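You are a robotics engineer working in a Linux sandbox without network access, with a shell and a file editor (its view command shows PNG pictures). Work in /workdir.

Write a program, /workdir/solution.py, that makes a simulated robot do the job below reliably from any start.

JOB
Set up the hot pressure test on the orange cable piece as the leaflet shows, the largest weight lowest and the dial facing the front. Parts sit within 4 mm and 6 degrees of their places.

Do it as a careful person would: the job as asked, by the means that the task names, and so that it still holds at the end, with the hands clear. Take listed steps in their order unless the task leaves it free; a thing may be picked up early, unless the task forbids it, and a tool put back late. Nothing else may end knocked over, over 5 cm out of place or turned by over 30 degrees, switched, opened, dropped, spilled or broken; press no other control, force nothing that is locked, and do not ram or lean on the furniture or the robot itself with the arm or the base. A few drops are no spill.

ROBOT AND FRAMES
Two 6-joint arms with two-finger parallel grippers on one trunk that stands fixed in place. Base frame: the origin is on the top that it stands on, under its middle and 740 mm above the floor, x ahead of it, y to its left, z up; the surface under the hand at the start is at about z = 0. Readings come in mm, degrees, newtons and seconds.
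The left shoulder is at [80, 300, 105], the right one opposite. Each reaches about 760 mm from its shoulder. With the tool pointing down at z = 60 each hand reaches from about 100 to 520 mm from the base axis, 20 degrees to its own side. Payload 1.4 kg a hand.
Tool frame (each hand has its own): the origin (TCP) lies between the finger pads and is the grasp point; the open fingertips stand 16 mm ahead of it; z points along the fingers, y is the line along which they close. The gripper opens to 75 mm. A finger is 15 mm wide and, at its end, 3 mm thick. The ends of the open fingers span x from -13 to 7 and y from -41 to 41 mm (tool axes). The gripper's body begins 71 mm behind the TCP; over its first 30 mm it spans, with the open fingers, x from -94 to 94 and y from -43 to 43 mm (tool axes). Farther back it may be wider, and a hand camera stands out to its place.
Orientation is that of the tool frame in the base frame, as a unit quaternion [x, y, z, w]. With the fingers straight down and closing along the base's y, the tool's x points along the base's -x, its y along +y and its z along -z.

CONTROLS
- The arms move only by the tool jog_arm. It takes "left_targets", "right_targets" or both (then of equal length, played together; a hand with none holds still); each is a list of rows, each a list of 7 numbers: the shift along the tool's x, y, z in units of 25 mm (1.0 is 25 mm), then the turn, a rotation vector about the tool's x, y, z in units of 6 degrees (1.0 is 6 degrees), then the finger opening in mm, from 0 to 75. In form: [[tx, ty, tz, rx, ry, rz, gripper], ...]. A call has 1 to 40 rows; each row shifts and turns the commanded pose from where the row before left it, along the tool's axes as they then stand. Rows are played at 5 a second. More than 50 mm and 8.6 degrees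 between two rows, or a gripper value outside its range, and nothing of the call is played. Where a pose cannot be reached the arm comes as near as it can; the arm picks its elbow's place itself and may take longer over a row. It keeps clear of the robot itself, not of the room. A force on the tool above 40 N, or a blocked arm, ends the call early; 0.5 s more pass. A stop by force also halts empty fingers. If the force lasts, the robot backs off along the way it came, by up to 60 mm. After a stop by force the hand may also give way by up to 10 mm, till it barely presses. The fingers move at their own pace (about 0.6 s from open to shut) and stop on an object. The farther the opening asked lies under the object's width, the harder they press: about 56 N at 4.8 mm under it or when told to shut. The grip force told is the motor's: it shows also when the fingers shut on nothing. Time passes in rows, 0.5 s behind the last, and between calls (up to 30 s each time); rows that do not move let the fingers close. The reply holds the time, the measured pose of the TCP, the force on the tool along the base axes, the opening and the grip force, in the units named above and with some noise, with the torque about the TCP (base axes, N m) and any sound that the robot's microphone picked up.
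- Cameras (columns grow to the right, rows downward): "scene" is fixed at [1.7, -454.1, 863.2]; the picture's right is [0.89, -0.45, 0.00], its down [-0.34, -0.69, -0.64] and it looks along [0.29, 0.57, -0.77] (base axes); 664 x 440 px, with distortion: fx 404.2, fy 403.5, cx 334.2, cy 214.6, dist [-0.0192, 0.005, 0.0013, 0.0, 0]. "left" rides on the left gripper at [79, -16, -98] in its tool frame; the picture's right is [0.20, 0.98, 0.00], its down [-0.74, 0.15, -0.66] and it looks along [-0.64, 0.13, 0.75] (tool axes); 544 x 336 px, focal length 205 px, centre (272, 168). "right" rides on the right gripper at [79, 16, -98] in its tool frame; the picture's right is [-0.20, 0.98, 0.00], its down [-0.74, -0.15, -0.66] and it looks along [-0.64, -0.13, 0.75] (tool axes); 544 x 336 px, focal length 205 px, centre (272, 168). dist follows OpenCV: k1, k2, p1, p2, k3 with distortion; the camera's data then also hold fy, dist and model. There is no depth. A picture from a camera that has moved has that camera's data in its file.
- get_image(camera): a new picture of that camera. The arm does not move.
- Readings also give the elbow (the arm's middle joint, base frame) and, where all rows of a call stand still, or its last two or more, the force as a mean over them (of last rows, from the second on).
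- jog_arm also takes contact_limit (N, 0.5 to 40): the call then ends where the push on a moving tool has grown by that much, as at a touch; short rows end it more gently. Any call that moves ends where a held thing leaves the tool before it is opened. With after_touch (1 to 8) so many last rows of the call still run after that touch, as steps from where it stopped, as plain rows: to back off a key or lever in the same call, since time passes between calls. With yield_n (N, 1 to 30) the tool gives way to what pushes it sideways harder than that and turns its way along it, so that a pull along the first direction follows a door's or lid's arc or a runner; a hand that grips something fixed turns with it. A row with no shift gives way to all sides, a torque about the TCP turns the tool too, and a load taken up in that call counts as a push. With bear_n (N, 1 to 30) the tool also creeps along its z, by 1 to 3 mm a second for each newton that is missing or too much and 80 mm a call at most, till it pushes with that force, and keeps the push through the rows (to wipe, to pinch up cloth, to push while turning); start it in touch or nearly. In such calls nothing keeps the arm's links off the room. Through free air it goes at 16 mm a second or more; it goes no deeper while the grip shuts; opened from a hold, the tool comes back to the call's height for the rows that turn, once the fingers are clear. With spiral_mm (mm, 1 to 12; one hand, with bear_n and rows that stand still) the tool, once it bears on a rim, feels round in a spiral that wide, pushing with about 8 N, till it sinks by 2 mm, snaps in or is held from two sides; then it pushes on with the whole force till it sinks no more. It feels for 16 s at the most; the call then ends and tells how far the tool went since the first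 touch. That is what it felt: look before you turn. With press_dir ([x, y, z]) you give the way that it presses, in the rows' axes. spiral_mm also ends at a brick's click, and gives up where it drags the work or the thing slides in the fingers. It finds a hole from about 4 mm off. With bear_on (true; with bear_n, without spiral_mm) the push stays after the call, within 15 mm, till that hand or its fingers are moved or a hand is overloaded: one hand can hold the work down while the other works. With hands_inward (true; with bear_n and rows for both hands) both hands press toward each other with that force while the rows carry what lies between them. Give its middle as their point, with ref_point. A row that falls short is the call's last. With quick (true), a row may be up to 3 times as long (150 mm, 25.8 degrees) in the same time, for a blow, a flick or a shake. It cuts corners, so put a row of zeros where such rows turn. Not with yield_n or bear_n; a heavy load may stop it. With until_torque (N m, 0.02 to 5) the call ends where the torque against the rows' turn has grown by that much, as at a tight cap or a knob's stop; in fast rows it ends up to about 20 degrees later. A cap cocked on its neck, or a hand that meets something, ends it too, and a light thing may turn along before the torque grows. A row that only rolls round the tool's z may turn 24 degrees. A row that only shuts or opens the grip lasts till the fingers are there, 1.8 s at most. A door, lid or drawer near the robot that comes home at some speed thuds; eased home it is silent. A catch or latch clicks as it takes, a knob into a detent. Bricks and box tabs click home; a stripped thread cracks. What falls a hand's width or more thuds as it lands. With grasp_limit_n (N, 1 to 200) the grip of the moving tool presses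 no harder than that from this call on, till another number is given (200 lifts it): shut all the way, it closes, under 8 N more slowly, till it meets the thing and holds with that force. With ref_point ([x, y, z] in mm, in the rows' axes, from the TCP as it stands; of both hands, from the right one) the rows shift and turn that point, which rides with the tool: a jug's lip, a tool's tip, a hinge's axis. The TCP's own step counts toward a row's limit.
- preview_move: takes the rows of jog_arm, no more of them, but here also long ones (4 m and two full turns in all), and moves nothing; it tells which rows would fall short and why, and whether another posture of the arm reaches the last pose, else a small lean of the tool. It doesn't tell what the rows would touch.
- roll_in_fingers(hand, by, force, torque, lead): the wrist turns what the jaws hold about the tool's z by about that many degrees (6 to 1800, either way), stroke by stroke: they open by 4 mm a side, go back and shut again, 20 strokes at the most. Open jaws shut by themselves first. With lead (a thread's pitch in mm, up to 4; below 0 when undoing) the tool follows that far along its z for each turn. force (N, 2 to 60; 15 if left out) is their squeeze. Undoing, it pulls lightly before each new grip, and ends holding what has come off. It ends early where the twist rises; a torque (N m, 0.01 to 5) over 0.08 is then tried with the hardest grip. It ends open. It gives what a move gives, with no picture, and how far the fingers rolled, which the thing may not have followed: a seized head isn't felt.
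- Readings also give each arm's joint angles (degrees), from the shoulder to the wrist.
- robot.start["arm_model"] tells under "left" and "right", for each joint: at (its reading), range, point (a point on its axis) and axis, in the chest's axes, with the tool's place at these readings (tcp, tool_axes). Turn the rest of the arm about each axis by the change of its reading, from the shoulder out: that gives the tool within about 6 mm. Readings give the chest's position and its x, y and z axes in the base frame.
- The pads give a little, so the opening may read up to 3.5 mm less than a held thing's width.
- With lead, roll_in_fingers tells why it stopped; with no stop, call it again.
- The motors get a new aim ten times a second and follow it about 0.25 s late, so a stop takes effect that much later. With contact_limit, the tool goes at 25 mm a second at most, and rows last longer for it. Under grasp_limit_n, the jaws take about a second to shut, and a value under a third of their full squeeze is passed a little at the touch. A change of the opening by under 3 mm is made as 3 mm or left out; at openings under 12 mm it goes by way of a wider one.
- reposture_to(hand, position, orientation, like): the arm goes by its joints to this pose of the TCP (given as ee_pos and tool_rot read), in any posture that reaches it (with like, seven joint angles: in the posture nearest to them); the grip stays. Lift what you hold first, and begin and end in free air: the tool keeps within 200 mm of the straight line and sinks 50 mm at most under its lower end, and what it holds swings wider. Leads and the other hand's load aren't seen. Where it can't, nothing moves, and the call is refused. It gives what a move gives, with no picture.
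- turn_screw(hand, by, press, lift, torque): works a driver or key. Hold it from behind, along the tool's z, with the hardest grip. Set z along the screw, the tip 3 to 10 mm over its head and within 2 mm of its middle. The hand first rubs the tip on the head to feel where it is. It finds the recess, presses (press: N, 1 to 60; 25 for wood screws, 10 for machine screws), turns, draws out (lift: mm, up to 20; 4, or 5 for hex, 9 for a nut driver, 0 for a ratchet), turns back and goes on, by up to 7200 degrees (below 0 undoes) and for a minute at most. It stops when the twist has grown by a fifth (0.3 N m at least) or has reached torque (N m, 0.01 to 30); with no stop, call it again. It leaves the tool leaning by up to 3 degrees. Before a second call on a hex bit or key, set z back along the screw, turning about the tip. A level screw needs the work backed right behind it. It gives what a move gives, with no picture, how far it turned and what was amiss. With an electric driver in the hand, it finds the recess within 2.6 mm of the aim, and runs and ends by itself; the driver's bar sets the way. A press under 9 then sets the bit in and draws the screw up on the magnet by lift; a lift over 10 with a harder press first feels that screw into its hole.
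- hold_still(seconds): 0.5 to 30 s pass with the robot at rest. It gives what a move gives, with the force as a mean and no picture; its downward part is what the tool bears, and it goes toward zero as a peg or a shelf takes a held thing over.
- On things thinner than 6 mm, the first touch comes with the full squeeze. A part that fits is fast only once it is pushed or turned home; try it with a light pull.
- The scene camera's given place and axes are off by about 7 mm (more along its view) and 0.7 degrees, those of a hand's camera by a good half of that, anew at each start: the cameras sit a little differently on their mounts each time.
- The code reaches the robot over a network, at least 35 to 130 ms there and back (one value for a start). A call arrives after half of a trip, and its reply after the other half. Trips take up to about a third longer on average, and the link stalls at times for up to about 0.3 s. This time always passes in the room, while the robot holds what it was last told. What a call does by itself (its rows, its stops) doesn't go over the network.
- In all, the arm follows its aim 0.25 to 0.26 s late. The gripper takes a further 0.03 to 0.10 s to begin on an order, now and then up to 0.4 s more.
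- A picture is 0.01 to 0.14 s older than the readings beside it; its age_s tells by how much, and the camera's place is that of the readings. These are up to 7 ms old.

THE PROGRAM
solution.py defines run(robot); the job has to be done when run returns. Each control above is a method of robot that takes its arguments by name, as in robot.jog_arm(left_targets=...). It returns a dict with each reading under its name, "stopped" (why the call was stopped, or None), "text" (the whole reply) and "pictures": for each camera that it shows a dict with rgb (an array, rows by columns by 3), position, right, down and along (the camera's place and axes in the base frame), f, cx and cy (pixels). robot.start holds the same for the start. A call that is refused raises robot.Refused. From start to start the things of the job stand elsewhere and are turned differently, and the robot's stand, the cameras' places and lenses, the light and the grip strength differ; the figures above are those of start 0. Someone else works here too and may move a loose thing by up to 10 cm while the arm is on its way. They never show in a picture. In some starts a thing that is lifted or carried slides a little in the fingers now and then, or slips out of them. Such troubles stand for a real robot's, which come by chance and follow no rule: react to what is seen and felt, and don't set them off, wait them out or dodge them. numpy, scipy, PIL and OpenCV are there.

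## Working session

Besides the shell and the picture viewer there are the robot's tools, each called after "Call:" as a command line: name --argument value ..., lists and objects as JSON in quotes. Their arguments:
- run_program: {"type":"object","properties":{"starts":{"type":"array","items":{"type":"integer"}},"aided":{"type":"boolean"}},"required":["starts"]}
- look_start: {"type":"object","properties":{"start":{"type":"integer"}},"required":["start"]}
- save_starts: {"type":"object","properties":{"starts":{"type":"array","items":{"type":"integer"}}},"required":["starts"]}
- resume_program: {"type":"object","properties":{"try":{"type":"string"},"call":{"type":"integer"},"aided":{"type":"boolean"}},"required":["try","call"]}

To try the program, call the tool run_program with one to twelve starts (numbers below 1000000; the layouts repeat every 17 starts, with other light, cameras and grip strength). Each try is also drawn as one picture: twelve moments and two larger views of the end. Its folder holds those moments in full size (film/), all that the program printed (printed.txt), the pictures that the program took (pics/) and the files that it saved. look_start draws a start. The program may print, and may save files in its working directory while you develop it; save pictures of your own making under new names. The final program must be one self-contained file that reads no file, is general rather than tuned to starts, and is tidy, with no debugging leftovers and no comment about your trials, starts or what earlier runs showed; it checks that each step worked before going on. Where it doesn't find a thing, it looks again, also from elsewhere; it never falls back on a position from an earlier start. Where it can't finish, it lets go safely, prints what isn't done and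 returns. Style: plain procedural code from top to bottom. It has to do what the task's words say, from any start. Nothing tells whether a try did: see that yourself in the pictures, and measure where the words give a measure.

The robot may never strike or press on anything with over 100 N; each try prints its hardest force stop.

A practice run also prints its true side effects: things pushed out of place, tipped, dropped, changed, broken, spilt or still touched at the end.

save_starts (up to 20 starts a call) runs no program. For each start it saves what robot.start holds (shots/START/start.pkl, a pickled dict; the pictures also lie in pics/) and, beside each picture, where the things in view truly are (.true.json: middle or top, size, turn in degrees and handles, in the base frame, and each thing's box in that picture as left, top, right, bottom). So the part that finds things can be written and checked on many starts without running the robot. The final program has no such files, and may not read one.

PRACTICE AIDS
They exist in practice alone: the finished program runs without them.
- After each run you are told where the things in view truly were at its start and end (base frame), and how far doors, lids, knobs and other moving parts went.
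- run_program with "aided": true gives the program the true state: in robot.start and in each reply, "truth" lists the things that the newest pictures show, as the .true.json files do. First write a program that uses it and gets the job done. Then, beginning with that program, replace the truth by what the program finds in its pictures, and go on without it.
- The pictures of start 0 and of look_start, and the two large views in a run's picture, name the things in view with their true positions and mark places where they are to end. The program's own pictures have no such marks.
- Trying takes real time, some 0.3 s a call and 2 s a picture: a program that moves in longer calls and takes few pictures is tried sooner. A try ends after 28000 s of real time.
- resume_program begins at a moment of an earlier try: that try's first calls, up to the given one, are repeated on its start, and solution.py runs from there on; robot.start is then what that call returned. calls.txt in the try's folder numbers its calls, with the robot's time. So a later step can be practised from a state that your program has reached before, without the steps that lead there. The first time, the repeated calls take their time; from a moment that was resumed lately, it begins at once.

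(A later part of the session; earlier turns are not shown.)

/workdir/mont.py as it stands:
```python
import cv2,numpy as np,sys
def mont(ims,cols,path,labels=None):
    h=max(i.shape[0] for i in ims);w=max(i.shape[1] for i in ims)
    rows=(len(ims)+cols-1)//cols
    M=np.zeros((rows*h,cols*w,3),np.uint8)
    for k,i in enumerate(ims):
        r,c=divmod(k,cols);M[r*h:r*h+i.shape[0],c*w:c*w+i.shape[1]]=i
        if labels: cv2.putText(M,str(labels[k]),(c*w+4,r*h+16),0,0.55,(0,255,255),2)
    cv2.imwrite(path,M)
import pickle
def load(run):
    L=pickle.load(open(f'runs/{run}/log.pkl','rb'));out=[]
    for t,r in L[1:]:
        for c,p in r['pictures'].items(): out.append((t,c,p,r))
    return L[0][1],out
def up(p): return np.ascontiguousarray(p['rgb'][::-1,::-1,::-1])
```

```bash
cd /workdir && sed -n 1,330p src/d_job.py
```

```text
# ---------------------------------------------------------------- grasps and seats

def grasps(point, azimuths, leans, width, best_lean, room=None, extra=0):
    """Tool poses that pinch a thing at this point. room is how far below it the fingertips may go."""
    table = []
    for azimuth in azimuths:
        for lean in leans:
            cos, sin = np.cos(np.radians(lean)), np.sin(np.radians(lean))
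            depths, aside = (0, 5, 9, 12.5), 0
            if room is not None:
                aside = np.clip(lean / 8, -3, 3)
                depths = [max(16.5 + ((6.5 - abs(aside)) * abs(sin) - room) / cos, 0)]
            for depth in depths:
                pose = shift(*point) @ turn('z', azimuth) @ turn('y', -lean) @ DOWN @ shift(-aside, 0, -depth)
                table.append((pose, width, extra + ((lean - best_lean) / 25) ** 2 + 0.3 * depth * (room is None)))
    return table


ROUND, HALVES = turn('z', np.arange(0, 360, 15)), turn('z', np.array([0, 180]))
THICKNESS = dict(zip(WEIGHTS, (12, 9.5, 8)))
GRASPS = {
    'cable': [grasp for x in (-39, 39) for grasp in grasps((x, 0, 0), [0], range(-30, 61, 15), 22, 15)],
    'yoke': grasps((0, 0, 60), range(0, 180, 15), range(-105, 106, 15), 10, 20),
    'bridge': grasps((0, 0, 6), [0], range(-45, 46, 9), 24, 10, 5)
    + grasps((0, 0, 17), range(0, 180, 15), range(-36, 37, 9), 17, 10, 4, 4),
    'gauge': grasps((0, 0, 21), [-90, 90], range(-130, 131, 10), 53, 50)
    + grasps((0, 0, 21), [0, 180], range(0, 101, 10), 20, 50)
    + [(shift(z=21) @ turn('y', skew) @ pose, width, cost) for skew in (-55, -30, 30, 55)
       for pose, width, cost in grasps((0, 0, 0), [-90, 90], (65, 90, 115), 53, 90, extra=12)],
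}
GRASPS.update({name: grasps((0, 0, 100), [0], range(-110, 111, 10), 12, 20)
               + grasps((0, 0, 75), [0], range(40, 111, 10), 12, 20) for name in RODS})
GRASPS.update({name: grasps((0, 0, THICKNESS[name] / 2), [0], range(-30, 41, 5), width, 5, THICKNESS[name] / 2 - 1)
               for name, width in zip(WEIGHTS, (52, 42, 32))})
# The turns that leave a thing as it was.
SAME = {name: ROUND for name in RODS + WEIGHTS}
SAME.update(yoke=HALVES, bridge=HALVES, gauge=ROUND[:1],
            cable=(HALVES[:, None] @ turn('x', np.arange(0, 360, 15))).reshape(-1, 4, 4))
# In the leaflet's order: the height of each part's seat, and how far above it the part first meets its guides.
SEATS = {'outer rod': (14.5, 27), 'inner rod': (14.5, 27), 'cable': (45.6, 9), 'yoke': (56.5, 106.5),
         'large weight': (80, 51), 'medium weight': (92, 39), 'small weight': (101.7, 29.5),
         'bridge': (149, 18), 'gauge': (185, 40)}
GUIDES = dict(zip(SEATS, ['base'] * 3 + [RODS[0]] + ['yoke'] * 3 + [RODS[0], 'bridge']))
SOCKETS = {}


def seat_of(name):
    """Where a part belongs. The dial faces the side of the base that has the label."""
    yaw = 90 if name == 'cable' else 180 if name == 'gauge' and ROOM['front'] < 0 else 0
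    return pose_of('base') @ shift(SOCKETS.get(name, 0), 0, SEATS[name][0]) @ turn('z', yaw)


def foot_of(name, pose):
    """The point of a part at this pose that goes into its guides first."""
    return pose[:3] @ [0, 0, -54 * (name == 'gauge'), 1]


def mouth_of(name):
    """Where a part has to be as it first meets what guides it."""
    pose = seat_of(name) @ shift(z=SEATS[name][1])
    if name in ('yoke', 'bridge'):
        tops = np.array([pose_of(rod)[:3] @ [0, 0, 153, 1] for rod in RODS])
        x, y, _ = (tops[1] - tops[0]) @ pose[:3, :3]
        pose = frame(tops.mean(0), pose[:3, :3]) @ turn('z', np.degrees(np.arctan(y / x)))
        return pose @ shift(z=-4.5 if name == 'yoke' else -0.5)
    if name in WEIGHTS:
        return frame(pose_of('yoke')[:3] @ [0, 0, 74.5, 1], pose[:3, :3])
    if name == 'gauge':
        return frame(pose_of('bridge')[:3] @ [0, 0, 22, 1], pose[:3, :3]) @ shift(z=54)
    return pose


def most_like(name, pose, model):
    """Of the poses in which a thing is just as in this one, the one that is turned most like the model."""
    spins = SAME[name]
    if len(spins) > 2:
        spins = (HALVES[:, None] @ turn('x' if name == 'cable' else 'z', np.arange(360))).reshape(-1, 4, 4)
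    return (pose @ spins)[np.linalg.norm(step_between(model, pose @ spins)[:, 3:], axis=1).argmin()]


def seated(name):
    """Whether a part was seen to stand in its place. Guides leave less play than the camera's error."""
    if name not in present() or THINGS[name]['on'] != 'base':
        return False
    off = step_between(most_like(name, seat_of(name), pose_of(name)), pose_of(name))
    trace('seated?', name, off)  # dev
    return (np.hypot(*off[:2]) < (3 if name == 'cable' else 4.5) and off[2] < 4.5
            and np.hypot(*off[3:5]) < 6 and abs(off[5]) < 3.5)


# ---------------------------------------------------------------- planning

# Postures in which something went wrong, to be shunned from then on.
SETBACKS = {hand: np.zeros((0, 6)) for hand in SIDE}
# The points of a hand that are the first to meet the top.
OUTPOSTS = np.array([[x, y, z] for x, z in ((0, 16), (-94, -66), (95, -98)) for y in (-16, 16)], float)


def note_setback(hand, tool):
    SETBACKS[hand] = np.vstack([SETBACKS[hand], np.nan_to_num(angles_for(hand, tool))])


def rate(hand, name, tools, gap, lift):
    """Merit of taking or leaving a thing with the tool at these poses; below 0 it can't be done."""
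    shape = tools.shape[:-2]
    tools, gap = tools.reshape(-1, 4, 4), np.broadcast_to(gap, shape).ravel()
    merit = np.full(len(tools), -99.)
    rows = np.flatnonzero((tools[:, 2, 2] < 0.2) & (carry(tools, OUTPOSTS)[..., 2].min(1) > -5))
    rows = rows[joint_room(angles_for(hand, tools[rows])) > 1]
    if not len(rows):
        return merit.reshape(shape)
    q = angles_for(hand, np.stack([tools[rows] @ shift(z=-back) for back in (0, 20, 45)]
                                  + [shift(z=lift * share) @ tools[rows] for share in (0.5, 1)], 1))
    room = joint_room(q).min(1)
    for width in np.unique(gap):
        able = np.flatnonzero((gap[rows] == width) & (room > 1))
        for some in (able[k:k + 400] for k in range(0, len(able), 400)):
            clear = clearance(hand, q[some].reshape(-1, 6), width, [name, OTHER[hand]]).reshape(-1, 5)
            clear = (clear - [0, 1, 2, 2, 2]).min(1)
            strain = np.maximum(55 - q[some, :, 2].min(1), 0) / 8 + np.abs(q[some, 0, 4]) / 30
            ease = 30 - 60 / np.clip(clear, 2.5, 30) - strain - 12 / np.minimum(room[some], 12)
            setbacks = (np.abs(q[some, :1] - SETBACKS[hand]).max(2) < 14).sum(1)
            merit[rows[some]] = np.where(clear > 2.5, np.maximum(ease, 0.1) - 9 * setbacks, clear - 10)
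    return merit.reshape(shape)


@cache
def grasp_table(name):
    """The grasps in which the open hand clears the thing. A narrow miss or a poor view of its foot costs extra."""
    table = []
    for grasp, width, cost in GRASPS[name]:
        balls = hand_balls('left', min(width + 20, 75))
        points = carry(grasp @ shift(z=-np.array([0, 20, 45])), balls[:, :3])
        room = (np.min([distance(solid, points) for solid in SHAPES[name]], 0) - balls[:, 3]).min()
        _, along, depth = foot_of(name, inverse(grasp @ camera_seat('left')))
        if room > (0.5 if name == 'bridge' else 4):
            table.append((grasp, width, cost + 3 * max(4 - room, 0) + 10 * ramp(abs(along) / max(depth, 1), 0.5, 0.8)))
    return table


def lift_of(name, on, pose):
    """How far a thing at this pose has to go straight up to be free of this bearer."""
    if on == 'base':
        return seat_of(name)[2, 3] + SEATS[name][1] + 12 - pose[2, 3]
    return 52 if on == 'holder' else 30


def opening_for(width, on):
    return np.minimum(np.add(width, 10 if on == 'base' else 20), 75)


def rate_grasps(hand, name, poses, on, tools, widths, costs):
    """Merit of each of these grasps, for the thing at each of these poses."""
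    merit = rate(hand, name, poses[:, None] @ np.array(tools), opening_for(widths, on), lift_of(name, on, poses[0]))
    return np.where(merit > 0, 30 + merit - np.array(costs) / 2, -999)


def ways_to_hold(name, pose, on, handicap=0):
    """The ways to hold a thing at this pose, each with its merit, hand, tool pose in the thing and width."""
    tools, widths, costs = zip(*grasp_table(name))
    ways = []
    for hand in SIDE:
        merit = rate_grasps(hand, name, pose @ SAME[name], on, tools, widths, costs)
        ways += [dict(merit=merit[:, k].max() - handicap, hand=hand, grasp=SAME[name][merit[:, k].argmax()] @ tools[k],
                      width=widths[k], cost=costs[k], pose=pose) for k in np.flatnonzero(merit.max(0) > 0)]
    return ways


def best_ways(name, ways, poses, on):
    """For each pose, the best of these ways to hold a thing that serves there too: merit, index and spin."""
    spins = SAME[name]
    merit = np.full((len(poses) * len(spins), len(ways) + 1), -999.)
    for hand in SIDE:
        own = [k for k, way in enumerate(ways) if way['hand'] == hand]
        if own:
            there, *grasps = ([ways[k][key] for k in own] for key in ('merit', 'grasp', 'width', 'cost'))
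            merit[:, own] = there + rate_grasps(hand, name, (poses[:, None] @ spins).reshape(-1, 4, 4), on, *grasps)
    merit = merit.reshape(len(poses), -1)
    spin, index = np.divmod(merit.argmax(1), len(ways) + 1)
    return merit.max(1), index, spins[spin]


def free_poses(name):
    """Poses in which a thing can be laid down on clear green top, at spots spread over both arms' reach."""
    room = np.minimum(np.minimum(ROOM['space'] - 25, FOOT_DISTANCE - 100), np.hypot(GRID[..., 0] + 20, GRID[..., 1]) - 70)
    for other in set(THINGS) - {name}:
        local = carry(inverse(pose_of(other)), GRID + [0, 0, 8])
        room = np.minimum(room, np.min([distance(solid, local) for solid in SHAPES[other]], 0))
    ends = corners(SHAPES[name])
    middle = (ends.min(0) + ends.max(0)) / 2
    room -= np.linalg.norm(ends - middle, axis=1).max() + 12
    room[(FOOT_DISTANCE > 430) | (cv2.blur(np.float32(ROOM['green'] > 0), (9, 9)) < 0.6)] = 0
    poses = []
    for _ in range(10):
        spot = GRID.reshape(-1, 3)[(np.minimum(room, 45) * (1 - np.abs(FOOT_DISTANCE - 300) / 600)).argmax()]
        if room.max() > 0:
            for lie in {'yoke': LIES[name][1:], 'gauge': LIES[name], 'cable': LIES[name][1:]}.get(name, LIES[name][:1]):
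                lie = frame(-(lie[:3] @ [*middle, 1]) * [1, 1, 0]) @ lie
                poses += list(frame(spot) @ ROUND[::24 if name in WEIGHTS else 2] @ lie)
        room[np.linalg.norm(GRID - spot, axis=2) < 110] = 0
    return np.reshape(poses, (-1, 4, 4))


def assorted(ways):
    """The best few ways of each hand, and some of the others."""
    hands = [sorted((way for way in ways if way['hand'] == hand), key=lambda way: -way['merit']) for hand in SIDE]
    return [way for own in hands for way in own[:3] + own[3::len(own) // 12 + 1]]


def ways_to_finish(name):
    """The ways to hold a part in its seat. If need be, a weight slides the last bit by itself, and the gauge
    goes in askew and is turned from there."""
    ways = ways_to_hold(name, seat_of(name), 'base')
    if name in WEIGHTS:
        ways += ways_to_hold(name, shift(z=9) @ seat_of(name), 'base', 12)
    if name == 'gauge':
        askew = seat_of(name) @ ROUND[2:-1]
        for pose, merit in zip(askew, best_ways(name, assorted(ways), askew, 'base')[0]):
            if merit > 0:
                ways += ways_to_hold(name, pose, 'base', 18 + max(105 - merit, 0))
    return ways


def plan(name):
    """A hand, grasp and width to take a part with, and the pose and bearer to bring it to.

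    That is its seat if one grasp serves well at both ends, and else a place on the top to grasp it anew."""
    pose, on, finals, step = pose_of(name), THINGS[name]['on'], ways_to_finish(name), None
    (best,), (index,), (spin,) = best_ways(name, finals, pose[None], on)
    trace('direct', name, len(finals), best)  # dev
    if best > 0:
        way = finals[index]
        step = way['hand'], spin @ way['grasp'], way['width'], way['pose'], 'base'
    if best < 80 and finals and len(poses := free_poses(name)):
        ways = assorted(ways_to_hold(name, pose, on))
        there, choice, _ = best_ways(name, ways, poses, None)
        onward = best_ways(name, assorted(finals), poses, None)[0]
        halfway = np.random.uniform(20, 25, len(poses)) + 10 * ramp(np.linalg.norm(poses[:, :3, 3] - MIDDLE, axis=1), 500, 0)
        shaky = (name == 'yoke') & (poses[:, 2, 2] > 0.5)
        merit = np.minimum(there, np.maximum(onward, halfway)) * (1 - 0.3 * shaky)
        k = (merit + 0.2 * np.maximum(there, onward)).argmax()
        trace('via', there[k], onward[k], poses[k][:3, 3])  # dev
        if merit[k] > max(best, 0) + 15:
            way = ways[choice[k]]
            step = way['hand'], way['grasp'], way['width'], poses[k], None
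    return step


# ---------------------------------------------------------------- handling

def attach(name, on, pose, spread, pivot):
    """Put a thing on a new bearer. Its spread holds for shifts along and turns about the pivot's axes."""
    put(name, on, pose, np.zeros(6))
    slopes = step_between(pose, pivot @ nudge(0.01 * np.diag(spread)) @ inverse(pivot) @ pose) / 0.01
    COVARIANCE[SLOT[name], SLOT[name]] = slopes.T @ slopes


def backed_off(hand, tool, gap, ignore):
    """The tool drawn back along its z as far as is free, up to 75 mm."""
    poses = tool @ shift(z=-np.arange(20, 76, 5))
    q = angles_for(hand, poses)
    free = joint_room(q) > 1
    free[free] = clearance(hand, q[free], gap, ignore) > 3
    return poses[max(np.append(free, False).argmin() - 1, 0)]


def find(robot, name):
    """See to it that a thing's place is known: look where it was last, then everywhere and for any way of lying."""
    if name in present():
        return True
    ROOM['unseen'][:] = 1
    if name in THINGS:
        explore(robot, [name], ramp(np.linalg.norm(GRID - pose_of(name)[:3, 3] * [1, 1, 0], axis=2), 260, 40) ** 2, 5)
    if not explore(robot, [name], WITHIN_REACH, 10):
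        ROOM['dropped'] = True
    return explore(robot, [name], WITHIN_REACH, 15)


def approach(robot, name, hand, grasp):
    """Bring the open fingers round a thing. False if it is not where it was, or they don't get there."""
    planned = pose_of(name)
    for final in (False, True):
        look(robot, hand)
        pose = most_like(name, pose_of(name), planned)
        trace('pick', name, 'off', step_between(planned, pose), 'to go', step_between(pose_of(hand), pose @ grasp))  # dev
        off = step_between(planned @ grasp, pose @ grasp)
        if not (final or name in present()) or np.linalg.norm(off[:3]) > 12 or np.linalg.norm(off[3:]) > 12:
            return False
        if not (final or slide(robot, hand, pose @ grasp @ shift(z=-20))) or settle(robot, hand, pose @ grasp, 1.3) > 4:
            note_setback(hand, planned @ grasp)
            return False
    return True


def pick(robot, name, hand, grasp, width):
    """Grasp a thing. False if the fingers don't get hold of it."""
    planned, opening = pose_of(name) @ grasp, opening_for(width, THINGS[name]['on'])
    above = backed_off(hand, planned, opening, [OTHER[hand]])
    grip(robot, hand, opening)
    if not go(robot, hand, angles_for(hand, above)):
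        note_setback(hand, planned)
        return False
    if approach(robot, name, hand, grasp):
        in_hand = inverse(pose_of(hand)) @ pose_of(name)
        grip(robot, hand, 0)
        trace('gap', ARMS[hand]['gap'], width)  # dev
        if width - 5 < ARMS[hand]['gap'] < width + 2.5:
            attach(name, hand, in_hand, [1.2, 1.5, 1.2, 2, 3, 2], np.eye(4))
            ARMS[hand]['hold'] = ARMS[hand]['gap']
            return True
        grip(robot, hand, min(max(opening, ARMS[hand]['gap'] + 10), 75))
        note_setback(hand, planned)
        THINGS[name]['lost'] = True
    slide(robot, hand, above)
    return False


def holds(robot, name, hand):
    """Whether the thing is still in the fingers. If it has just slipped out, note where to look for it."""
    if THINGS[name]['on'] != hand:
        return False
    if ARMS[hand]['gap'] < ARMS[hand]['hold'] - 2:
        grip(robot, hand, 0)
        loosen(name, stray_spread(name))
        ARMS[hand]['hold'] = ARMS[hand]['gap']
    if ARMS[hand]['gap'] > 3.5:
        return True
    print(f'The {name} slipped out of the fingers.')
```

```bash
cd /workdir && sed -n 331,600p src/d_job.py
```

```text
    pose, seat = pose_of(name), seat_of(name)
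    if np.hypot(*(pose - seat)[:2, 3]) < 6:
        put(name, 'base', inverse(pose_of('base')) @ frame(seat[:3, 3], pose[:3, :3]), [1.5, 1.5, 3, 2, 2, 5])
    else:
        put(name, None, frame(pose[:3, 3] * [1, 1, 0]) @ LIES[name][-1], lying_spread(name))
    THINGS[name]['lost'] = ROOM['dropped'] = True
    slide(robot, hand, backed_off(hand, pose_of(hand), 0, [name]))
    grip(robot, hand, 75 if clearance(hand, ARMS[hand]['q'][None], 75, [name])[0] > 10 else 20)
    look(robot, hand)
    return False


def let_go(robot, name, hand, on, pose, spread):
    """Ease the push, open the fingers, draw the hand back and see where the thing has stayed."""
    follow(robot, hand, [ARMS[hand]['q']], free=False)
    grip(robot, hand, opening_for(ARMS[hand]['gap'] + 1, on))
    pose = inverse(pose_of(on)) @ pose
    attach(name, on, pose, spread, frame(pose[:3, 3]))
    slide(robot, hand, backed_off(hand, pose_of(hand), ARMS[hand]['gap'], [name]))
    if look(robot, hand)['seen'].get(name) is False:
        THINGS[name]['lost'] = True


def tool_for(name, hand, pose):
    """The tool's pose that brings the held thing to this one."""
    return pose @ inverse(pose_of(name)) @ pose_of(hand)


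def bring(robot, name, hand, pose):
    """Carry the held thing to this pose."""
    goal = np.clip(angles_for(hand, tool_for(name, hand, pose)), LOWEST + 2, HIGHEST - 2)
    arrived = go(robot, hand, goal)
    if not holds(robot, name, hand):
        return False
    loosen(name, 0.3 * stray_spread(name))
    return arrived


def line_up(robot, name, hand, spin, eyes):
    """Line the held part up just over its guides, by these hands' cameras."""
    for up, tolerance, looks in ((10, 1.5, eyes[:-1]), (4, 0.6, eyes)):
        for eye in looks:
            look(robot, eye)
        off = step_between(mouth_of(name) @ spin, pose_of(name))
        trace('over', off)  # dev
        if 'base' not in present() or THINGS[name]['misses'] > 1 or np.hypot(*off[:2]) > 30 or off[2] < 0:
            return False
        tool = tool_for(name, hand, shift(z=up) @ mouth_of(name) @ spin)
        if settle(robot, hand, tool, tolerance, foot_of(name, inverse(pose_of(hand)) @ pose_of(name))) > 4 * tolerance:
            note_setback(hand, tool_for(name, hand, seat_of(name) @ spin))
            return False
    return True


def lower(robot, name, hand, pose, slack):
    """Lower the held thing to within slack of this pose. Friction holds a stretched arm back by several
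    millimetres, so aim deeper until the thing gets there or the hand bears down on something."""
    deeper = 0
    for _ in range(4):
        moving = slide(robot, hand, tool_for(name, hand, shift(z=-deeper) @ pose), 4, free=False)
        lag = pose_of(name)[2, 3] - pose[2, 3]
        trace('   lag', step_between(pose, pose_of(name))[:3], ARMS[hand]['force'])  # dev
        if not moving or lag < slack or ARMS[hand]['force'][2] > 4.5 or deeper + lag > 24:
            break
        deeper += min(lag, 6)
    return moving and lag < slack


def sink(robot, name, hand, spin, eyes, short):
    """Lower the lined-up part down its guides, to so far short of its seat. True if it can be let go."""
    way = mouth_of(name)[2, 3] - seat_of(name)[2, 3]
    for depth in np.arange(15, way - short - 6, 24):
        pose = moved(mouth_of(name), step_between(mouth_of(name), seat_of(name)) * depth / way) @ spin
        if not lower(robot, name, hand, pose, 5):
            return False
        if depth == 15 and len(eyes) > 1:
            look(robot, eyes[0])
            trace('   entered', foot_of(name, pose_of(name)) - foot_of(name, pose))  # dev
            if np.hypot(*(foot_of(name, pose_of(name)) - foot_of(name, pose))[:2]) > 5:
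                return False
    for _ in range(2):
        lower(robot, name, hand, shift(z=short - 1) @ seat_of(name) @ spin, 2.5)
        look(robot, eyes[0])
        off = foot_of(name, pose_of(name)) - foot_of(name, seat_of(name))
        trace('down', step_between(seat_of(name) @ spin, pose_of(name)), ARMS[hand]['force'])  # dev
        if off[2] < np.clip(way / 3, 3.5, 13):
            return np.hypot(*off[:2]) < 7
    return False


def lift_to(robot, name, hand, height):
    """Lift the held thing straight up until it is seen at this height, even if it slides in the fingers."""
    for _ in range(3):
        if pose_of(name)[2, 3] > height - 6 or not holds(robot, name, hand):
            break
        slide(robot, hand, shift(z=height - pose_of(name)[2, 3]) @ pose_of(hand), free=False)
        if holds(robot, name, hand):
            look(robot, hand)


def insert(robot, name, hand, goal):
    """Put the held part down its guides to the goal, turned in the handiest way, and let go of it."""
    short, spins = goal[2, 3] - seat_of(name)[2, 3], frame([0, 0, 0], (inverse(seat_of(name)) @ goal)[:3, :3]) @ SAME[name]
    for attempt in range(4):
        if not (holds(robot, name, hand) and find(robot, 'base')) or THINGS[name]['misses'] > 3:
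            return
        tools = tool_for(name, hand, shift(z=short) @ seat_of(name) @ spins)
        merit = rate(hand, name, tools, ARMS[hand]['gap'] + 10, lift_of(name, 'base', goal))
        spin = spins[merit.argmax()]
        trace('insert', name, 'merit', merit.max())  # dev
        if merit.max() < -9:
            return
        if not bring(robot, name, hand, shift(z=24) @ mouth_of(name) @ spin):
            note_setback(hand, tools[merit.argmax()])
            continue
        in_view = look(robot, hand)['seen'].get(GUIDES[name]) and name != 'gauge'
        watched = (attempt or not in_view) and watch(robot, hand, foot_of(name, mouth_of(name)))
        eyes = [OTHER[hand], hand] if watched else [hand]
        down = line_up(robot, name, hand, spin, eyes) and sink(robot, name, hand, spin, eyes, short)
        for part in borne_by('base'):
            loosen(part, [0.4, 0.4, 0.2, 0.4, 0.4, 0.3])
        if not holds(robot, name, hand):
            return
        if down:
            pose = shift(z=seat_of(name)[2, 3] - pose_of(name)[2, 3]) @ pose_of(name)
            let_go(robot, name, hand, 'base', pose, [1.5, 1.5, 2, 1.5, 1.5, 2])
            return
        print(f'The {name} did not go in.')
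        loosen(name, 0.5 * stray_spread(name))
        lift_to(robot, name, hand, mouth_of(name)[2, 3] + 20)
    note_setback(hand, tools[merit.argmax()])


def turn_gauge(robot, hand, goal):
    """Turn the held gauge about its stem in the bush, until its dial faces as at the goal, and let go of it."""
    foot = pose_of('gauge')[:3, 3]
    for _ in range(3):
        arc = straight(frame(foot, pose_of('gauge')[:3, :3]), frame(foot, goal[:3, :3]), spin=2)
        path = angles_for(hand, tool_for('gauge', hand, arc))
        if joint_room(path).min() < 0 or not follow(robot, hand, path, free=False):
            note_setback(hand, pose_of(hand))
            break
        look(robot, hand)
        trace('turned', step_between(goal, pose_of('gauge')))  # dev
        if abs(step_between(goal, pose_of('gauge'))[5]) < 1.5:
            break
    let_go(robot, 'gauge', hand, 'base', pose_of('gauge'), [1, 1, 1, 1, 1, 3])


def lay_down(robot, name, hand, poses, on=None):
    """Put the held thing down at the handiest of these poses, if any is within reach."""
    poses = (poses[:, None] @ SAME[name]).reshape(-1, 4, 4)
    for _ in range(3):
        if not (len(poses) and holds(robot, name, hand)):
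            return
        lift = lift_of(name, on, poses[0])
        merit = rate(hand, name, tool_for(name, hand, poses), ARMS[hand]['gap'] + 10, lift)
        pose = poses[merit.argmax()]
        trace('lay', name, merit.max(), pose[:3, 3])  # dev
        if merit.max() < -9:
            return
        local = inverse(pose_of(on)) @ pose
        if bring(robot, name, hand, shift(z=lift + 10) @ pose):
            look(robot, hand)
            pose, foot = pose_of(on) @ local, (inverse(pose_of(hand)) @ pose_of(name))[:3, 3]
            if settle(robot, hand, tool_for(name, hand, shift(z=47 if on else 10) @ pose), 1.2, foot) < (3 if on else 8):
                lower(robot, name, hand, shift(z=-3) @ pose, 1.5)
            if holds(robot, name, hand) and pose_of(name)[2, 3] < pose[2, 3] + 8:
                let_go(robot, name, hand, on, pose, np.minimum(lying_spread(name), 4))
                return
        if holds(robot, name, hand):
            note_setback(hand, tool_for(name, hand, pose))
            lift_to(robot, name, hand, pose[2, 3] + lift)


# ---------------------------------------------------------------- the job

def survey(robot):
    """Raise both hands and look round until all things and the base's front are known."""
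    set_up(robot.start)
    for hand in SIDE:
        interpret(hand, robot.start['pictures'][hand]['rgb'])
    for hand in SIDE:
        rise(robot, hand)
        look(robot, hand)
    explore(robot, NAMES, WITHIN_REACH, 25)
    for last in (False, False, True):
        for name in present():
            if THINGS[name]['sightings'] < 2:
                view(robot, name)
                THINGS[name]['lost'] |= last and THINGS[name]['sightings'] < 2
    explore(robot, NAMES, WITHIN_REACH, 10)
    trace('found', missing(), ROOM['front'])  # dev
    if not all(find(robot, name) for name in ('base', *RODS)):
        return False
    for _ in range(6):
        if abs(ROOM['front']) < 8:
            view(robot, 'base')
    return True


def order_of_work():
    """The leaflet's order. The rod that is the easier to take comes first and gets the farther socket."""
    rods = sorted(RODS, key=lambda rod: -max(
        (way['merit'] for way in ways_to_hold(rod, pose_of(rod), THINGS[rod]['on'])), default=0))
    nearer = 55 if (inverse(pose_of('base')) @ pose_of(rods[0]))[0, 3] > 0 else -55
    SOCKETS.update(zip(rods, (-nearer, nearer)))
    return rods + [name for name in SEATS if name not in RODS]


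def view(robot, name):
    """Look at a thing from a new place."""
    ROOM['unseen'][:] = 1
    explore(robot, [None], ramp(np.linalg.norm(GRID - pose_of(name)[:3, 3], axis=2), 130, 60), 1)


def move_part(robot, name, hand, grasp, width, goal, on):
    """Carry out one step of a plan. A part that can't be got to its goal is put back."""
    bearer, from_seat = THINGS[name]['on'], inverse(seat_of(name)) @ goal
    if not pick(robot, name, hand, grasp, width):
        return
    origin, goal = pose_of(name), seat_of(name) @ from_seat if on else goal
    if name == 'gauge' and on == 'base' and np.linalg.norm(step_between(goal, origin)[:3]) < 6:
        turn_gauge(robot, hand, goal)
        return
    lift_to(robot, name, hand, origin[2, 3] + lift_of(name, bearer, origin))
    if on == 'base':
        insert(robot, name, hand, goal)
    else:
        lay_down(robot, name, hand, goal[None])
    if bearer != 'base':
        lay_down(robot, name, hand, origin[None], bearer)
    if THINGS[name]['on'] == hand:
        lay_down(robot, name, hand, free_poses(name))


def mount(robot, name):
    """Get one part into its place, grasping it anew as often as that takes."""
    for _ in range(12):
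        if not (find(robot, 'base') and find(robot, name)) or THINGS[name]['on'] in ARMS:
            return False
        if seated(name):
            return True
        step = plan(name)
        if step is None:
            view(robot, 'base')
        else:
            trace('plan', name, step[0], step[2], step[4], 'lean', np.degrees(np.arccos(-(pose_of(name) @ step[1])[2, 2])))  # dev
            move_part(robot, name, *step)
    return seated(name)


def run(robot):
    try:
        if survey(robot) and all(mount(robot, name) for name in order_of_work()):
            view(robot, 'base')
    except robot.Refused as refusal:
        print('The robot refused a call:', refusal)
        for hand in SIDE:
            for name in borne_by(hand):
                lay_down(robot, name, hand, free_poses(name))
    for hand in SIDE:
        travel(robot, hand, TUCKED + [25 * SIDE[hand], 0, 0, 0, 0, 0])
    left = [name for name in SEATS if not seated(name)]
    print('Not done: ' + ', '.join(left) + ' not in place.' if left else 'The test is set up.')
```

```bash
cd /workdir && ls runs | tail -30; cat tt.sh tr.sh; cat see.py crop.py resume.py calls.py; cat runs/017_start6/printed.txt; ./tt.sh 017_start6 90 130 'yok'
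```

```text
013_start0
014_start1
014_start10
014_start13
014_start2
014_start4
014_start5
015_start10
015_start14
015_start2
015_start3
015_start4
015_start5
016_start0
016_start11
016_start20
016_start4
016_start5
016_start6
016_start8
016_start9
017_start0
017_start12
017_start15
017_start16
017_start4
017_start5
017_start6
017_start7
018_start4
#!/bin/bash
# tt.sh RUN a b [keep regex of names]
k=${4:-xxx}
awk -F'[[ ]' -v a=$2 -v b=$3 '$2>=a && $2<=b' runs/$1/trace.txt | python -c "
import sys,re
for l in sys.stdin:
    l=re.sub(r' ([a-z]{3})[-+?]\d+/\d+',lambda m:m.group(0) if re.match('$k',m.group(1)) else '',l.rstrip())
    print(re.sub(r' +',' ',re.sub(r' \d+s\]',']',l))[:150])"
#!/bin/bash
# summary of a run's trace
for r in "$@"; do echo "== $r"; grep -E "plan |slipped|slid|did not|stopped|met some|flipped|Not done|Trace|lay " runs/$r/trace.txt | sed -E 's/\[([0-9]+) [0-9]+s\] +/\1:/; s/ weight//; s/ rod//; s/PRINT //; s/plan //; s/ [0-9]+ base lean / /; s/(\.[0-9])[0-9]+/\1/g; s/left/l/; s/right/r/; s/; the commanded.*//' | tr '\n' '|'; echo; done
from dev import *
# python see.py RUN k1,k2[,..] [scale] [raw]
S=fresh();D=getlog(sys.argv[1]);ims=[];sc=float(sys.argv[3]) if len(sys.argv)>3 else 1.4
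for k in map(int,sys.argv[2].split(',')):
    h,rgb=at_look(S,D,k);pic=S.interpret(h,rgb)
    ims.append(draw(S,pic,rgb,sc) if len(sys.argv)<5 else cv2.resize(np.ascontiguousarray(rgb[::-1,::-1,::-1]),None,fx=sc,fy=sc,interpolation=cv2.INTER_CUBIC))
mont(ims,min(2 if sc>1.05 else 3,len(ims)),'v/a.png',sys.argv[2].split(','))
from dev import *
# python crop.py name run:k,k run:k ... ; zoomed raw + overlay
S=fresh();name=[n for n in S.NAMES if n.startswith(sys.argv[1])][0];ims=[]
for a in sys.argv[2:]:
    run,ks=a.split(':');D=getlog(run)
    for k in map(int,ks.split(',')):
        h,rgb=at_look(S,D,k);pic=S.interpret(h,rgb)
        T=S.inverse(S.camera_of(h))@S.pose_of(name);uv=S.project(h,S.carry(T,S.corners(S.SHAPES[name])))
        lo=np.maximum(uv.min(0)-10,0).astype(int);hi=np.minimum(uv.max(0)+10,[544,336]).astype(int);s=min(760/(hi-lo)[0],420/(hi-lo)[1])
        im=cv2.resize(np.ascontiguousarray((255*(rgb[lo[1]:hi[1],lo[0]:hi[0],::-1]/255.)**.7).astype(np.uint8)),None,fx=s,fy=s,interpolation=cv2.INTER_CUBIC)
        P,_,sd,_=S.contour(pic,S.SHAPES[name],T,S.scenery(h,[o for o in S.present() if o!=name]))
        for u in S.project(h,S.carry(T,P)): cv2.circle(im,tuple(((u-lo+.5)*s*16-8).round().astype(int)),18,(255,0,255),-1,cv2.LINE_AA,4)
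        ims.append(im[::-1,::-1])
mont(ims,2 if max(i.shape[1] for i in ims)>450 else 4,'v/a.png')
# python resume.py RUN k snippet.py : solution.py that restores the state at look k and runs exp(robot)
from dev import *
import base64
D=getlog(sys.argv[1]);k=int(sys.argv[2]);n,h,b=D['states'][k]
src=''.join(open(f).read() for f in sorted(glob.glob('src/?_*.py')))+open('wrap.py').read()
src+=f'''
import base64, zlib
def _run(robot):
    d = pickle.loads(zlib.decompress(base64.b64decode({base64.b64encode(b)!r})))
    MEAN[:] = d['MEAN']; COVARIANCE[:] = d['COVARIANCE']; ARMS.update(d['ARMS']); THINGS.update(d['THINGS']); SOCKETS.update(d.get('SOCKETS', {{}}))
    ROOM.update({{a: (b.astype(float) if isinstance(b, np.ndarray) else b) for a, b in d['ROOM'].items()}})
    interpret({h!r}, robot.start['pictures'][{h!r}]['rgb'])
    exp(robot)
'''+open(sys.argv[3]).read()
open('solution.py','w').write(src);print('resume at call',n)
from dev import *
S=fresh();D=getlog(sys.argv[1]);a,b=map(int,sys.argv[2:4])
for n,k,r,i in D['log']:
    if a<=i<=b:
        if n=='get_image': print(i,'image',k);continue
        h='left' if 'left_targets' in k else 'right';R=np.array(k[h+'_targets'])
        print(i,h[0],len(R),'sum',(R[:,:6].sum(0)*[25,25,25,6,6,6]).round(1),'g%.0f'%R[-1,6],'->',np.array(r[h+'_ee_pos']),'q',np.array(r[h+'_joint angles']).round()[[0,1,3,4,5,6]] if h+'_joint angles' in r else '','F',np.array(r[h+'_wrist_force']).round(),r[h+'_finger_gap'],*[x[-110:] for x in r['text'].split('\n') if 'reach' in x or 'sound' in x.lower() or 'stop' in x])
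The right arm stopped: stopped in row 5 (right hand): the held thing left the tool; the commanded pose is now the measured one
The yoke slipped out of the fingers.
Not done: yoke, large weight, medium weight, small weight, bridge, gauge not in place.
[92] look 28 r yok+66/140
[92] seated? cable [-1.4 -0.2 -1.1 0.1 0.3 -0.1]
[92] direct yoke 168 107.42
[92] plan yoke right 10 base lean 46.08
[96] look 29 r yok+72/237
[96] pick yoke off [-0.1 -0.4 0. 0. 0. 0. ] to go [ 41.1 34.4 -53.4 -0.3 0.4 0.3]
[100] strayed yoke [0. 0. 0.] 97.08 76.15 0.69
[100] look 30 r yok+69/381
[100] pick yoke off [-1. 1. 0.6 -0.7 2.6 0.9] to go [ 2. 3.8 -0.5 -0.9 2.6 0.7]
[102] gap 9.0 10
[104] look 31 r yok+89/334
[106] look 32 r yok+90/334
[108] strayed rest [18. 0. 0.] 40.72 -10.52 0.87
[108] look 33 r yok+88/335
[108] insert yoke merit 23.26
[110] PRINT The right arm stopped: stopped in row 5 (right hand): the held thing left the tool; the commanded pose is now the measured one
[111] PRINT The yoke slipped out of the fingers.
[114] look 34 r yok?61/26
[116] look 35 r yok-12/208
[118] look 36 r yok-20/165
[120] look 37 r yok-15/171
[122] look 38 r yok-13/163
[124] look 39 r yok-15/171
[126] look 40 l
[128] look 41 r
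[130] look 42 l yok-28/97
```

```bash
cd /workdir && cat dev.py rp.py sv.py ed.py
```

```text
import sys,pickle,time,types,glob,os
import numpy as np,cv2
from mont import *
np.set_printoptions(precision=2,suppress=True,linewidth=170)
def fresh(parts='abcdef'):
    m=types.ModuleType('S');src=''.join(open(f).read() for f in sorted(glob.glob('/workdir/src/?_*.py')) if os.path.basename(f)[0] in parts)
    open('/tmp/S.py','w').write(src);m.trace=lambda *a:None;exec(compile(src,'/tmp/S.py','exec'),m.__dict__);return m
TN={'base':'pressure rig base','holder':'drilled plywood holder','rest':'plywood yoke rest','bridge':'gauge bridge','cable':'cable test piece','yoke':'load yoke','large weight':'large ring weight','medium weight':'medium ring weight','small weight':'small ring weight','gauge':'dent gauge','outer rod':'guide rod','inner rod':'guide rod'}
def err(S,name,truth):
    T=S.pose_of(name);e=S.corners(S.SHAPES[name]);c=S.carry(T,[(e.min(0)+e.max(0))/2])[0]
    ts=[t for t in truth if t['name']==TN[name]]
    if not ts: return None
    t=min(ts,key=lambda t:np.linalg.norm(c-t['centre']));yaw=np.degrees(np.arctan2(T[1,0],T[0,0]))
    dy=0 if 'weight' in name or 'rod' in name else (yaw-t['yaw']+90)%180-90
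    return np.r_[c-t['centre']+[0,0,11*(name=='rest')],dy,np.degrees(np.arccos(abs(T[2,2])))-t['tilt']]
def draw(S,pic,rgb,s=2,names=None):
    im=cv2.resize(np.ascontiguousarray(rgb[...,::-1]),None,fx=s,fy=s,interpolation=cv2.INTER_CUBIC);h=pic['hand'];txt=[]
    def one(n,T,col,label):
        P,_,sd,_=S.contour(pic,S.SHAPES[n],T,S.scenery(h,[o for o in S.THINGS if o!=n and not S.THINGS[o]['lost']]));uv=S.project(h,S.carry(T,P))
        for u in uv: cv2.circle(im,tuple(((u+.5)*s*16-8).round().astype(int)),int(5*s),col,-1,cv2.LINE_AA,4)
        if len(uv): txt.append((label,uv.mean(0)*s,col))
    for n in S.THINGS:
        if names and n not in names: continue
        f=pic['fits'].get(n,{});ok=pic['seen'].get(n)
        one(n,S.inverse(S.camera_of(h))@S.pose_of(n),(255,0,255) if ok else (255,255,0) if ok is None else (0,0,255),'%s %.2f/%d'%(n[:3],f.get('score',0),f.get('count',0)))
    for r in pic.get('tried',[]):
        if r['count'] and pic['fits'].get(r['name']) is not r: one(r['name'],r['pose'],(0,255,255),'?%s %.2f'%(r['name'][:3],r['merit']))
    im=np.ascontiguousarray(im[::-1,::-1])
    for l,u,col in txt: cv2.putText(im,l,(int(im.shape[1]-u[0])-30,int(im.shape[0]-u[1])-22),0,.42,col,1,cv2.LINE_AA)
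    return im
import zlib,json
def restore(S,blob):
    d=pickle.loads(blob);S.MEAN[:]=d['MEAN'];S.COVARIANCE[:]=d['COVARIANCE']
    for k in('ARMS','THINGS','ROOM'):
        (k=='ROOM' or getattr(S,k).clear());getattr(S,k).update({a:(b.astype(float) if isinstance(b,np.ndarray) else b) for a,b in d[k].items()})
    S.SOCKETS.update(d.get('SOCKETS',{}))
    for t in S.THINGS.values(): t.setdefault('sightings',0);t.setdefault('misses',0)
def rundir(run): return sorted(glob.glob(f'/workdir/runs/{run}'))[-1]
def getlog(run): return pickle.load(open(rundir(run)+'/log.pkl','rb'))
def at_look(S,D,k):
    n,h,b=D['states'][k];restore(S,zlib.decompress(b))
    r=D['start'] if n==0 else [l for l in D['log'] if l[3]==n][0][2]
    return h,r['pictures'][h]['rgb']
def truth_of(s):
    T={}
    for f in glob.glob(f'/workdir/shots/{s}/pics/*.true.json'):
        for t in json.load(open(f))['things']: T[(t['name'],tuple(t['centre']))]=t
    return list(T.values())
from dev import *
# python rp.py RUN k0 k1 : replay looks in sequence from the state at k0 (no grasp changes in between unless state reloaded)
S=fresh();D=getlog(sys.argv[1]);S.trace=print
for k in map(int,sys.argv[2].split(',')):
    h,rgb=at_look(S,D,k);p=S.interpret(h,rgb)
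    print(k,h[0],' '.join('%s%s%.0f/%d'%(n[:3],{True:'+',False:'-',None:'?'}[v],100*p['fits'][n]['score'],p['fits'][n]['count']) for n,v in p['seen'].items() if n in p['fits'] and (v is not None or p['fits'][n]['count']>14)))
from dev import *
# replay the survey pictures of a run from scratch
for run in sys.argv[1].split(','):
    S=fresh();D=getlog(run);S.set_up(D['start']);s=int(run.split('start')[1]);truth=truth_of(s);first={};ims=[]
    pics=[(h,D['start']) for h in S.SIDE];k=0;log=[l for l in D['log']];last=D['start']
    def one(h,rgb):
        p=S.interpret(h,rgb)
        for n in S.present(): first.setdefault(n,k)
        if len(sys.argv)>2 and str(k) in sys.argv[2].split(','): ims.append(draw(S,p,rgb,1.4))
    for h in S.SIDE: one(h,D['start']['pictures'][h]['rgb']);k+=1
    for n,a,r,i in log:
        if n=='get_image':
            one(a['camera'],r['pictures'][a['camera']]['rgb']);k+=1
            if k>28: break
        else:
            if min(x[-1][6] for x in a.values())<70: break
            S.take_readings(r)
    E={n:err(S,n,truth) for n in S.THINGS};E={n:e for n,e in E.items() if e is not None};m=np.median(list(E.values()),0)
    print(run,k,'missing',S.missing(),{n[:3]:v for n,v in first.items()},'bad',[(n,(e-m).round()) for n,e in E.items() if np.abs(e-m)[2:].max()>3 or np.abs(e-m).max()>8],flush=True)
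    if ims: mont(ims,2,'v/a.png')
import glob
def rep(old,new,count=1):
    hit=[f for f in glob.glob('/workdir/src/?_*.py') if old in open(f).read()]
    assert len(hit)==1,(len(hit),old[:70])
    s=open(hit[0]).read();assert count==0 or s.count(old)==count,(s.count(old),old[:70]);open(hit[0],'w').write(s.replace(old,new))
def func(name,new):
    import re
    for f in glob.glob('/workdir/src/?_*.py'):
        s=open(f).read();m=re.search(r'^def '+name+r'\(.*?(?=\n\n\n|\n*\Z)',s,re.S|re.M)
        if m: open(f,'w').write(s[:m.start()]+new.strip('\n')+s[m.end():] if new.strip() else s[:m.start()]+s[m.end():].lstrip('\n'));return
    raise KeyError(name)
```

```bash
cd /workdir && export OMP_NUM_THREADS=1; python see.py 017_start6 30,33,34,35,36,37 1.3; python calls.py 017_start6 100 116
```

```text
100 image {'camera': 'right'}
101 r 3 sum [-2.6  2.3  3.  -1.2  2.7  0. ] g30 -> [ 511.6 -133.4   71.3] q [ 14.  20. 102.  14.  69. -11.] F [-3. -1. -1.] 28.8
102 r 4 sum [0. 0. 0. 0. 0. 0.] g0 -> [ 511.1 -132.9   71.5] q [ 14.  20. 102.  14.  69. -11.] F [-2. -2. -0.] 9.0
103 r 5 sum [-27.9   3.8 -27.4   0.2  -1.   -0.2] g0 -> [ 504.1 -136.3   86.4] q [ 14.  20.  98.  22.  69. -11.] F [ 0. -0. -4.] 9.0
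104 image {'camera': 'right'}
105 r 3 sum [ 7.3  1.5 -5.5 -0.4  3.   1.2] g0 -> [ 497.5 -139.8   89. ] q [ 14.  20.  96.  27.  70. -11.] F [ 0.  1. -4.] 9.0
106 image {'camera': 'right'}
107 r 3 sum [ 6.5  1.  -4.1  0.   2.4  0.8] g0 -> [ 490.6 -142.6   88.6] q [ 14.  20.  95.  30.  70. -11.] F [-1.  0. -4.] 9.0
108 image {'camera': 'right'}
109 l 7 sum [  5.4  70.1  -2.3  -9.5  -0.2 -18. ] g22 -> [247.6 369.8 265.7] q [-20. -22.  90.  84.  90.   0.] F [-1. -1. -1.] 21.8
110 r 29 sum [   8.5  327.  -147.8   16.1   -7.6   14.7] g0 -> [ 508.5 -139.4  185.6] q [ 14.  24.  67.  53.  70. -11.] F [ 0. -0.  0.] 0.0 stopped in row 5 (right hand): the held thing left the tool; the commanded pose is now the measured one
111 r 4 sum [0. 0. 0. 0. 0. 0.] g0 -> [ 508.5 -139.4  185.6] q [ 14.  24.  67.  53.  70. -11.] F [1. 0. 0.] 0.0
112 r 11 sum [ -5.9  -0.2 -80.5   0.   -0.5  -0.4] g0 -> [ 478.1 -173.   241.4] q [ 10.  20.  59.  67.  68. -14.] F [ 0.  0. -0.] 0.0
113 r 4 sum [0. 0. 0. 0. 0. 0.] g75 -> [ 477.1 -173.6  245.1] q [ 10.  20.  59.  67.  68. -14.] F [2. 0. 0.] 75.0
114 image {'camera': 'right'}
115 r 11 sum [52.1 -3.2 72.  38.2 23.9 -9.1] g75 -> [ 470.7 -181.7  165.4] q [ 27.  28.  64.  70. 117.  -8.] F [-0. -0.  1.] 75.0
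116 image {'camera': 'right'}
```

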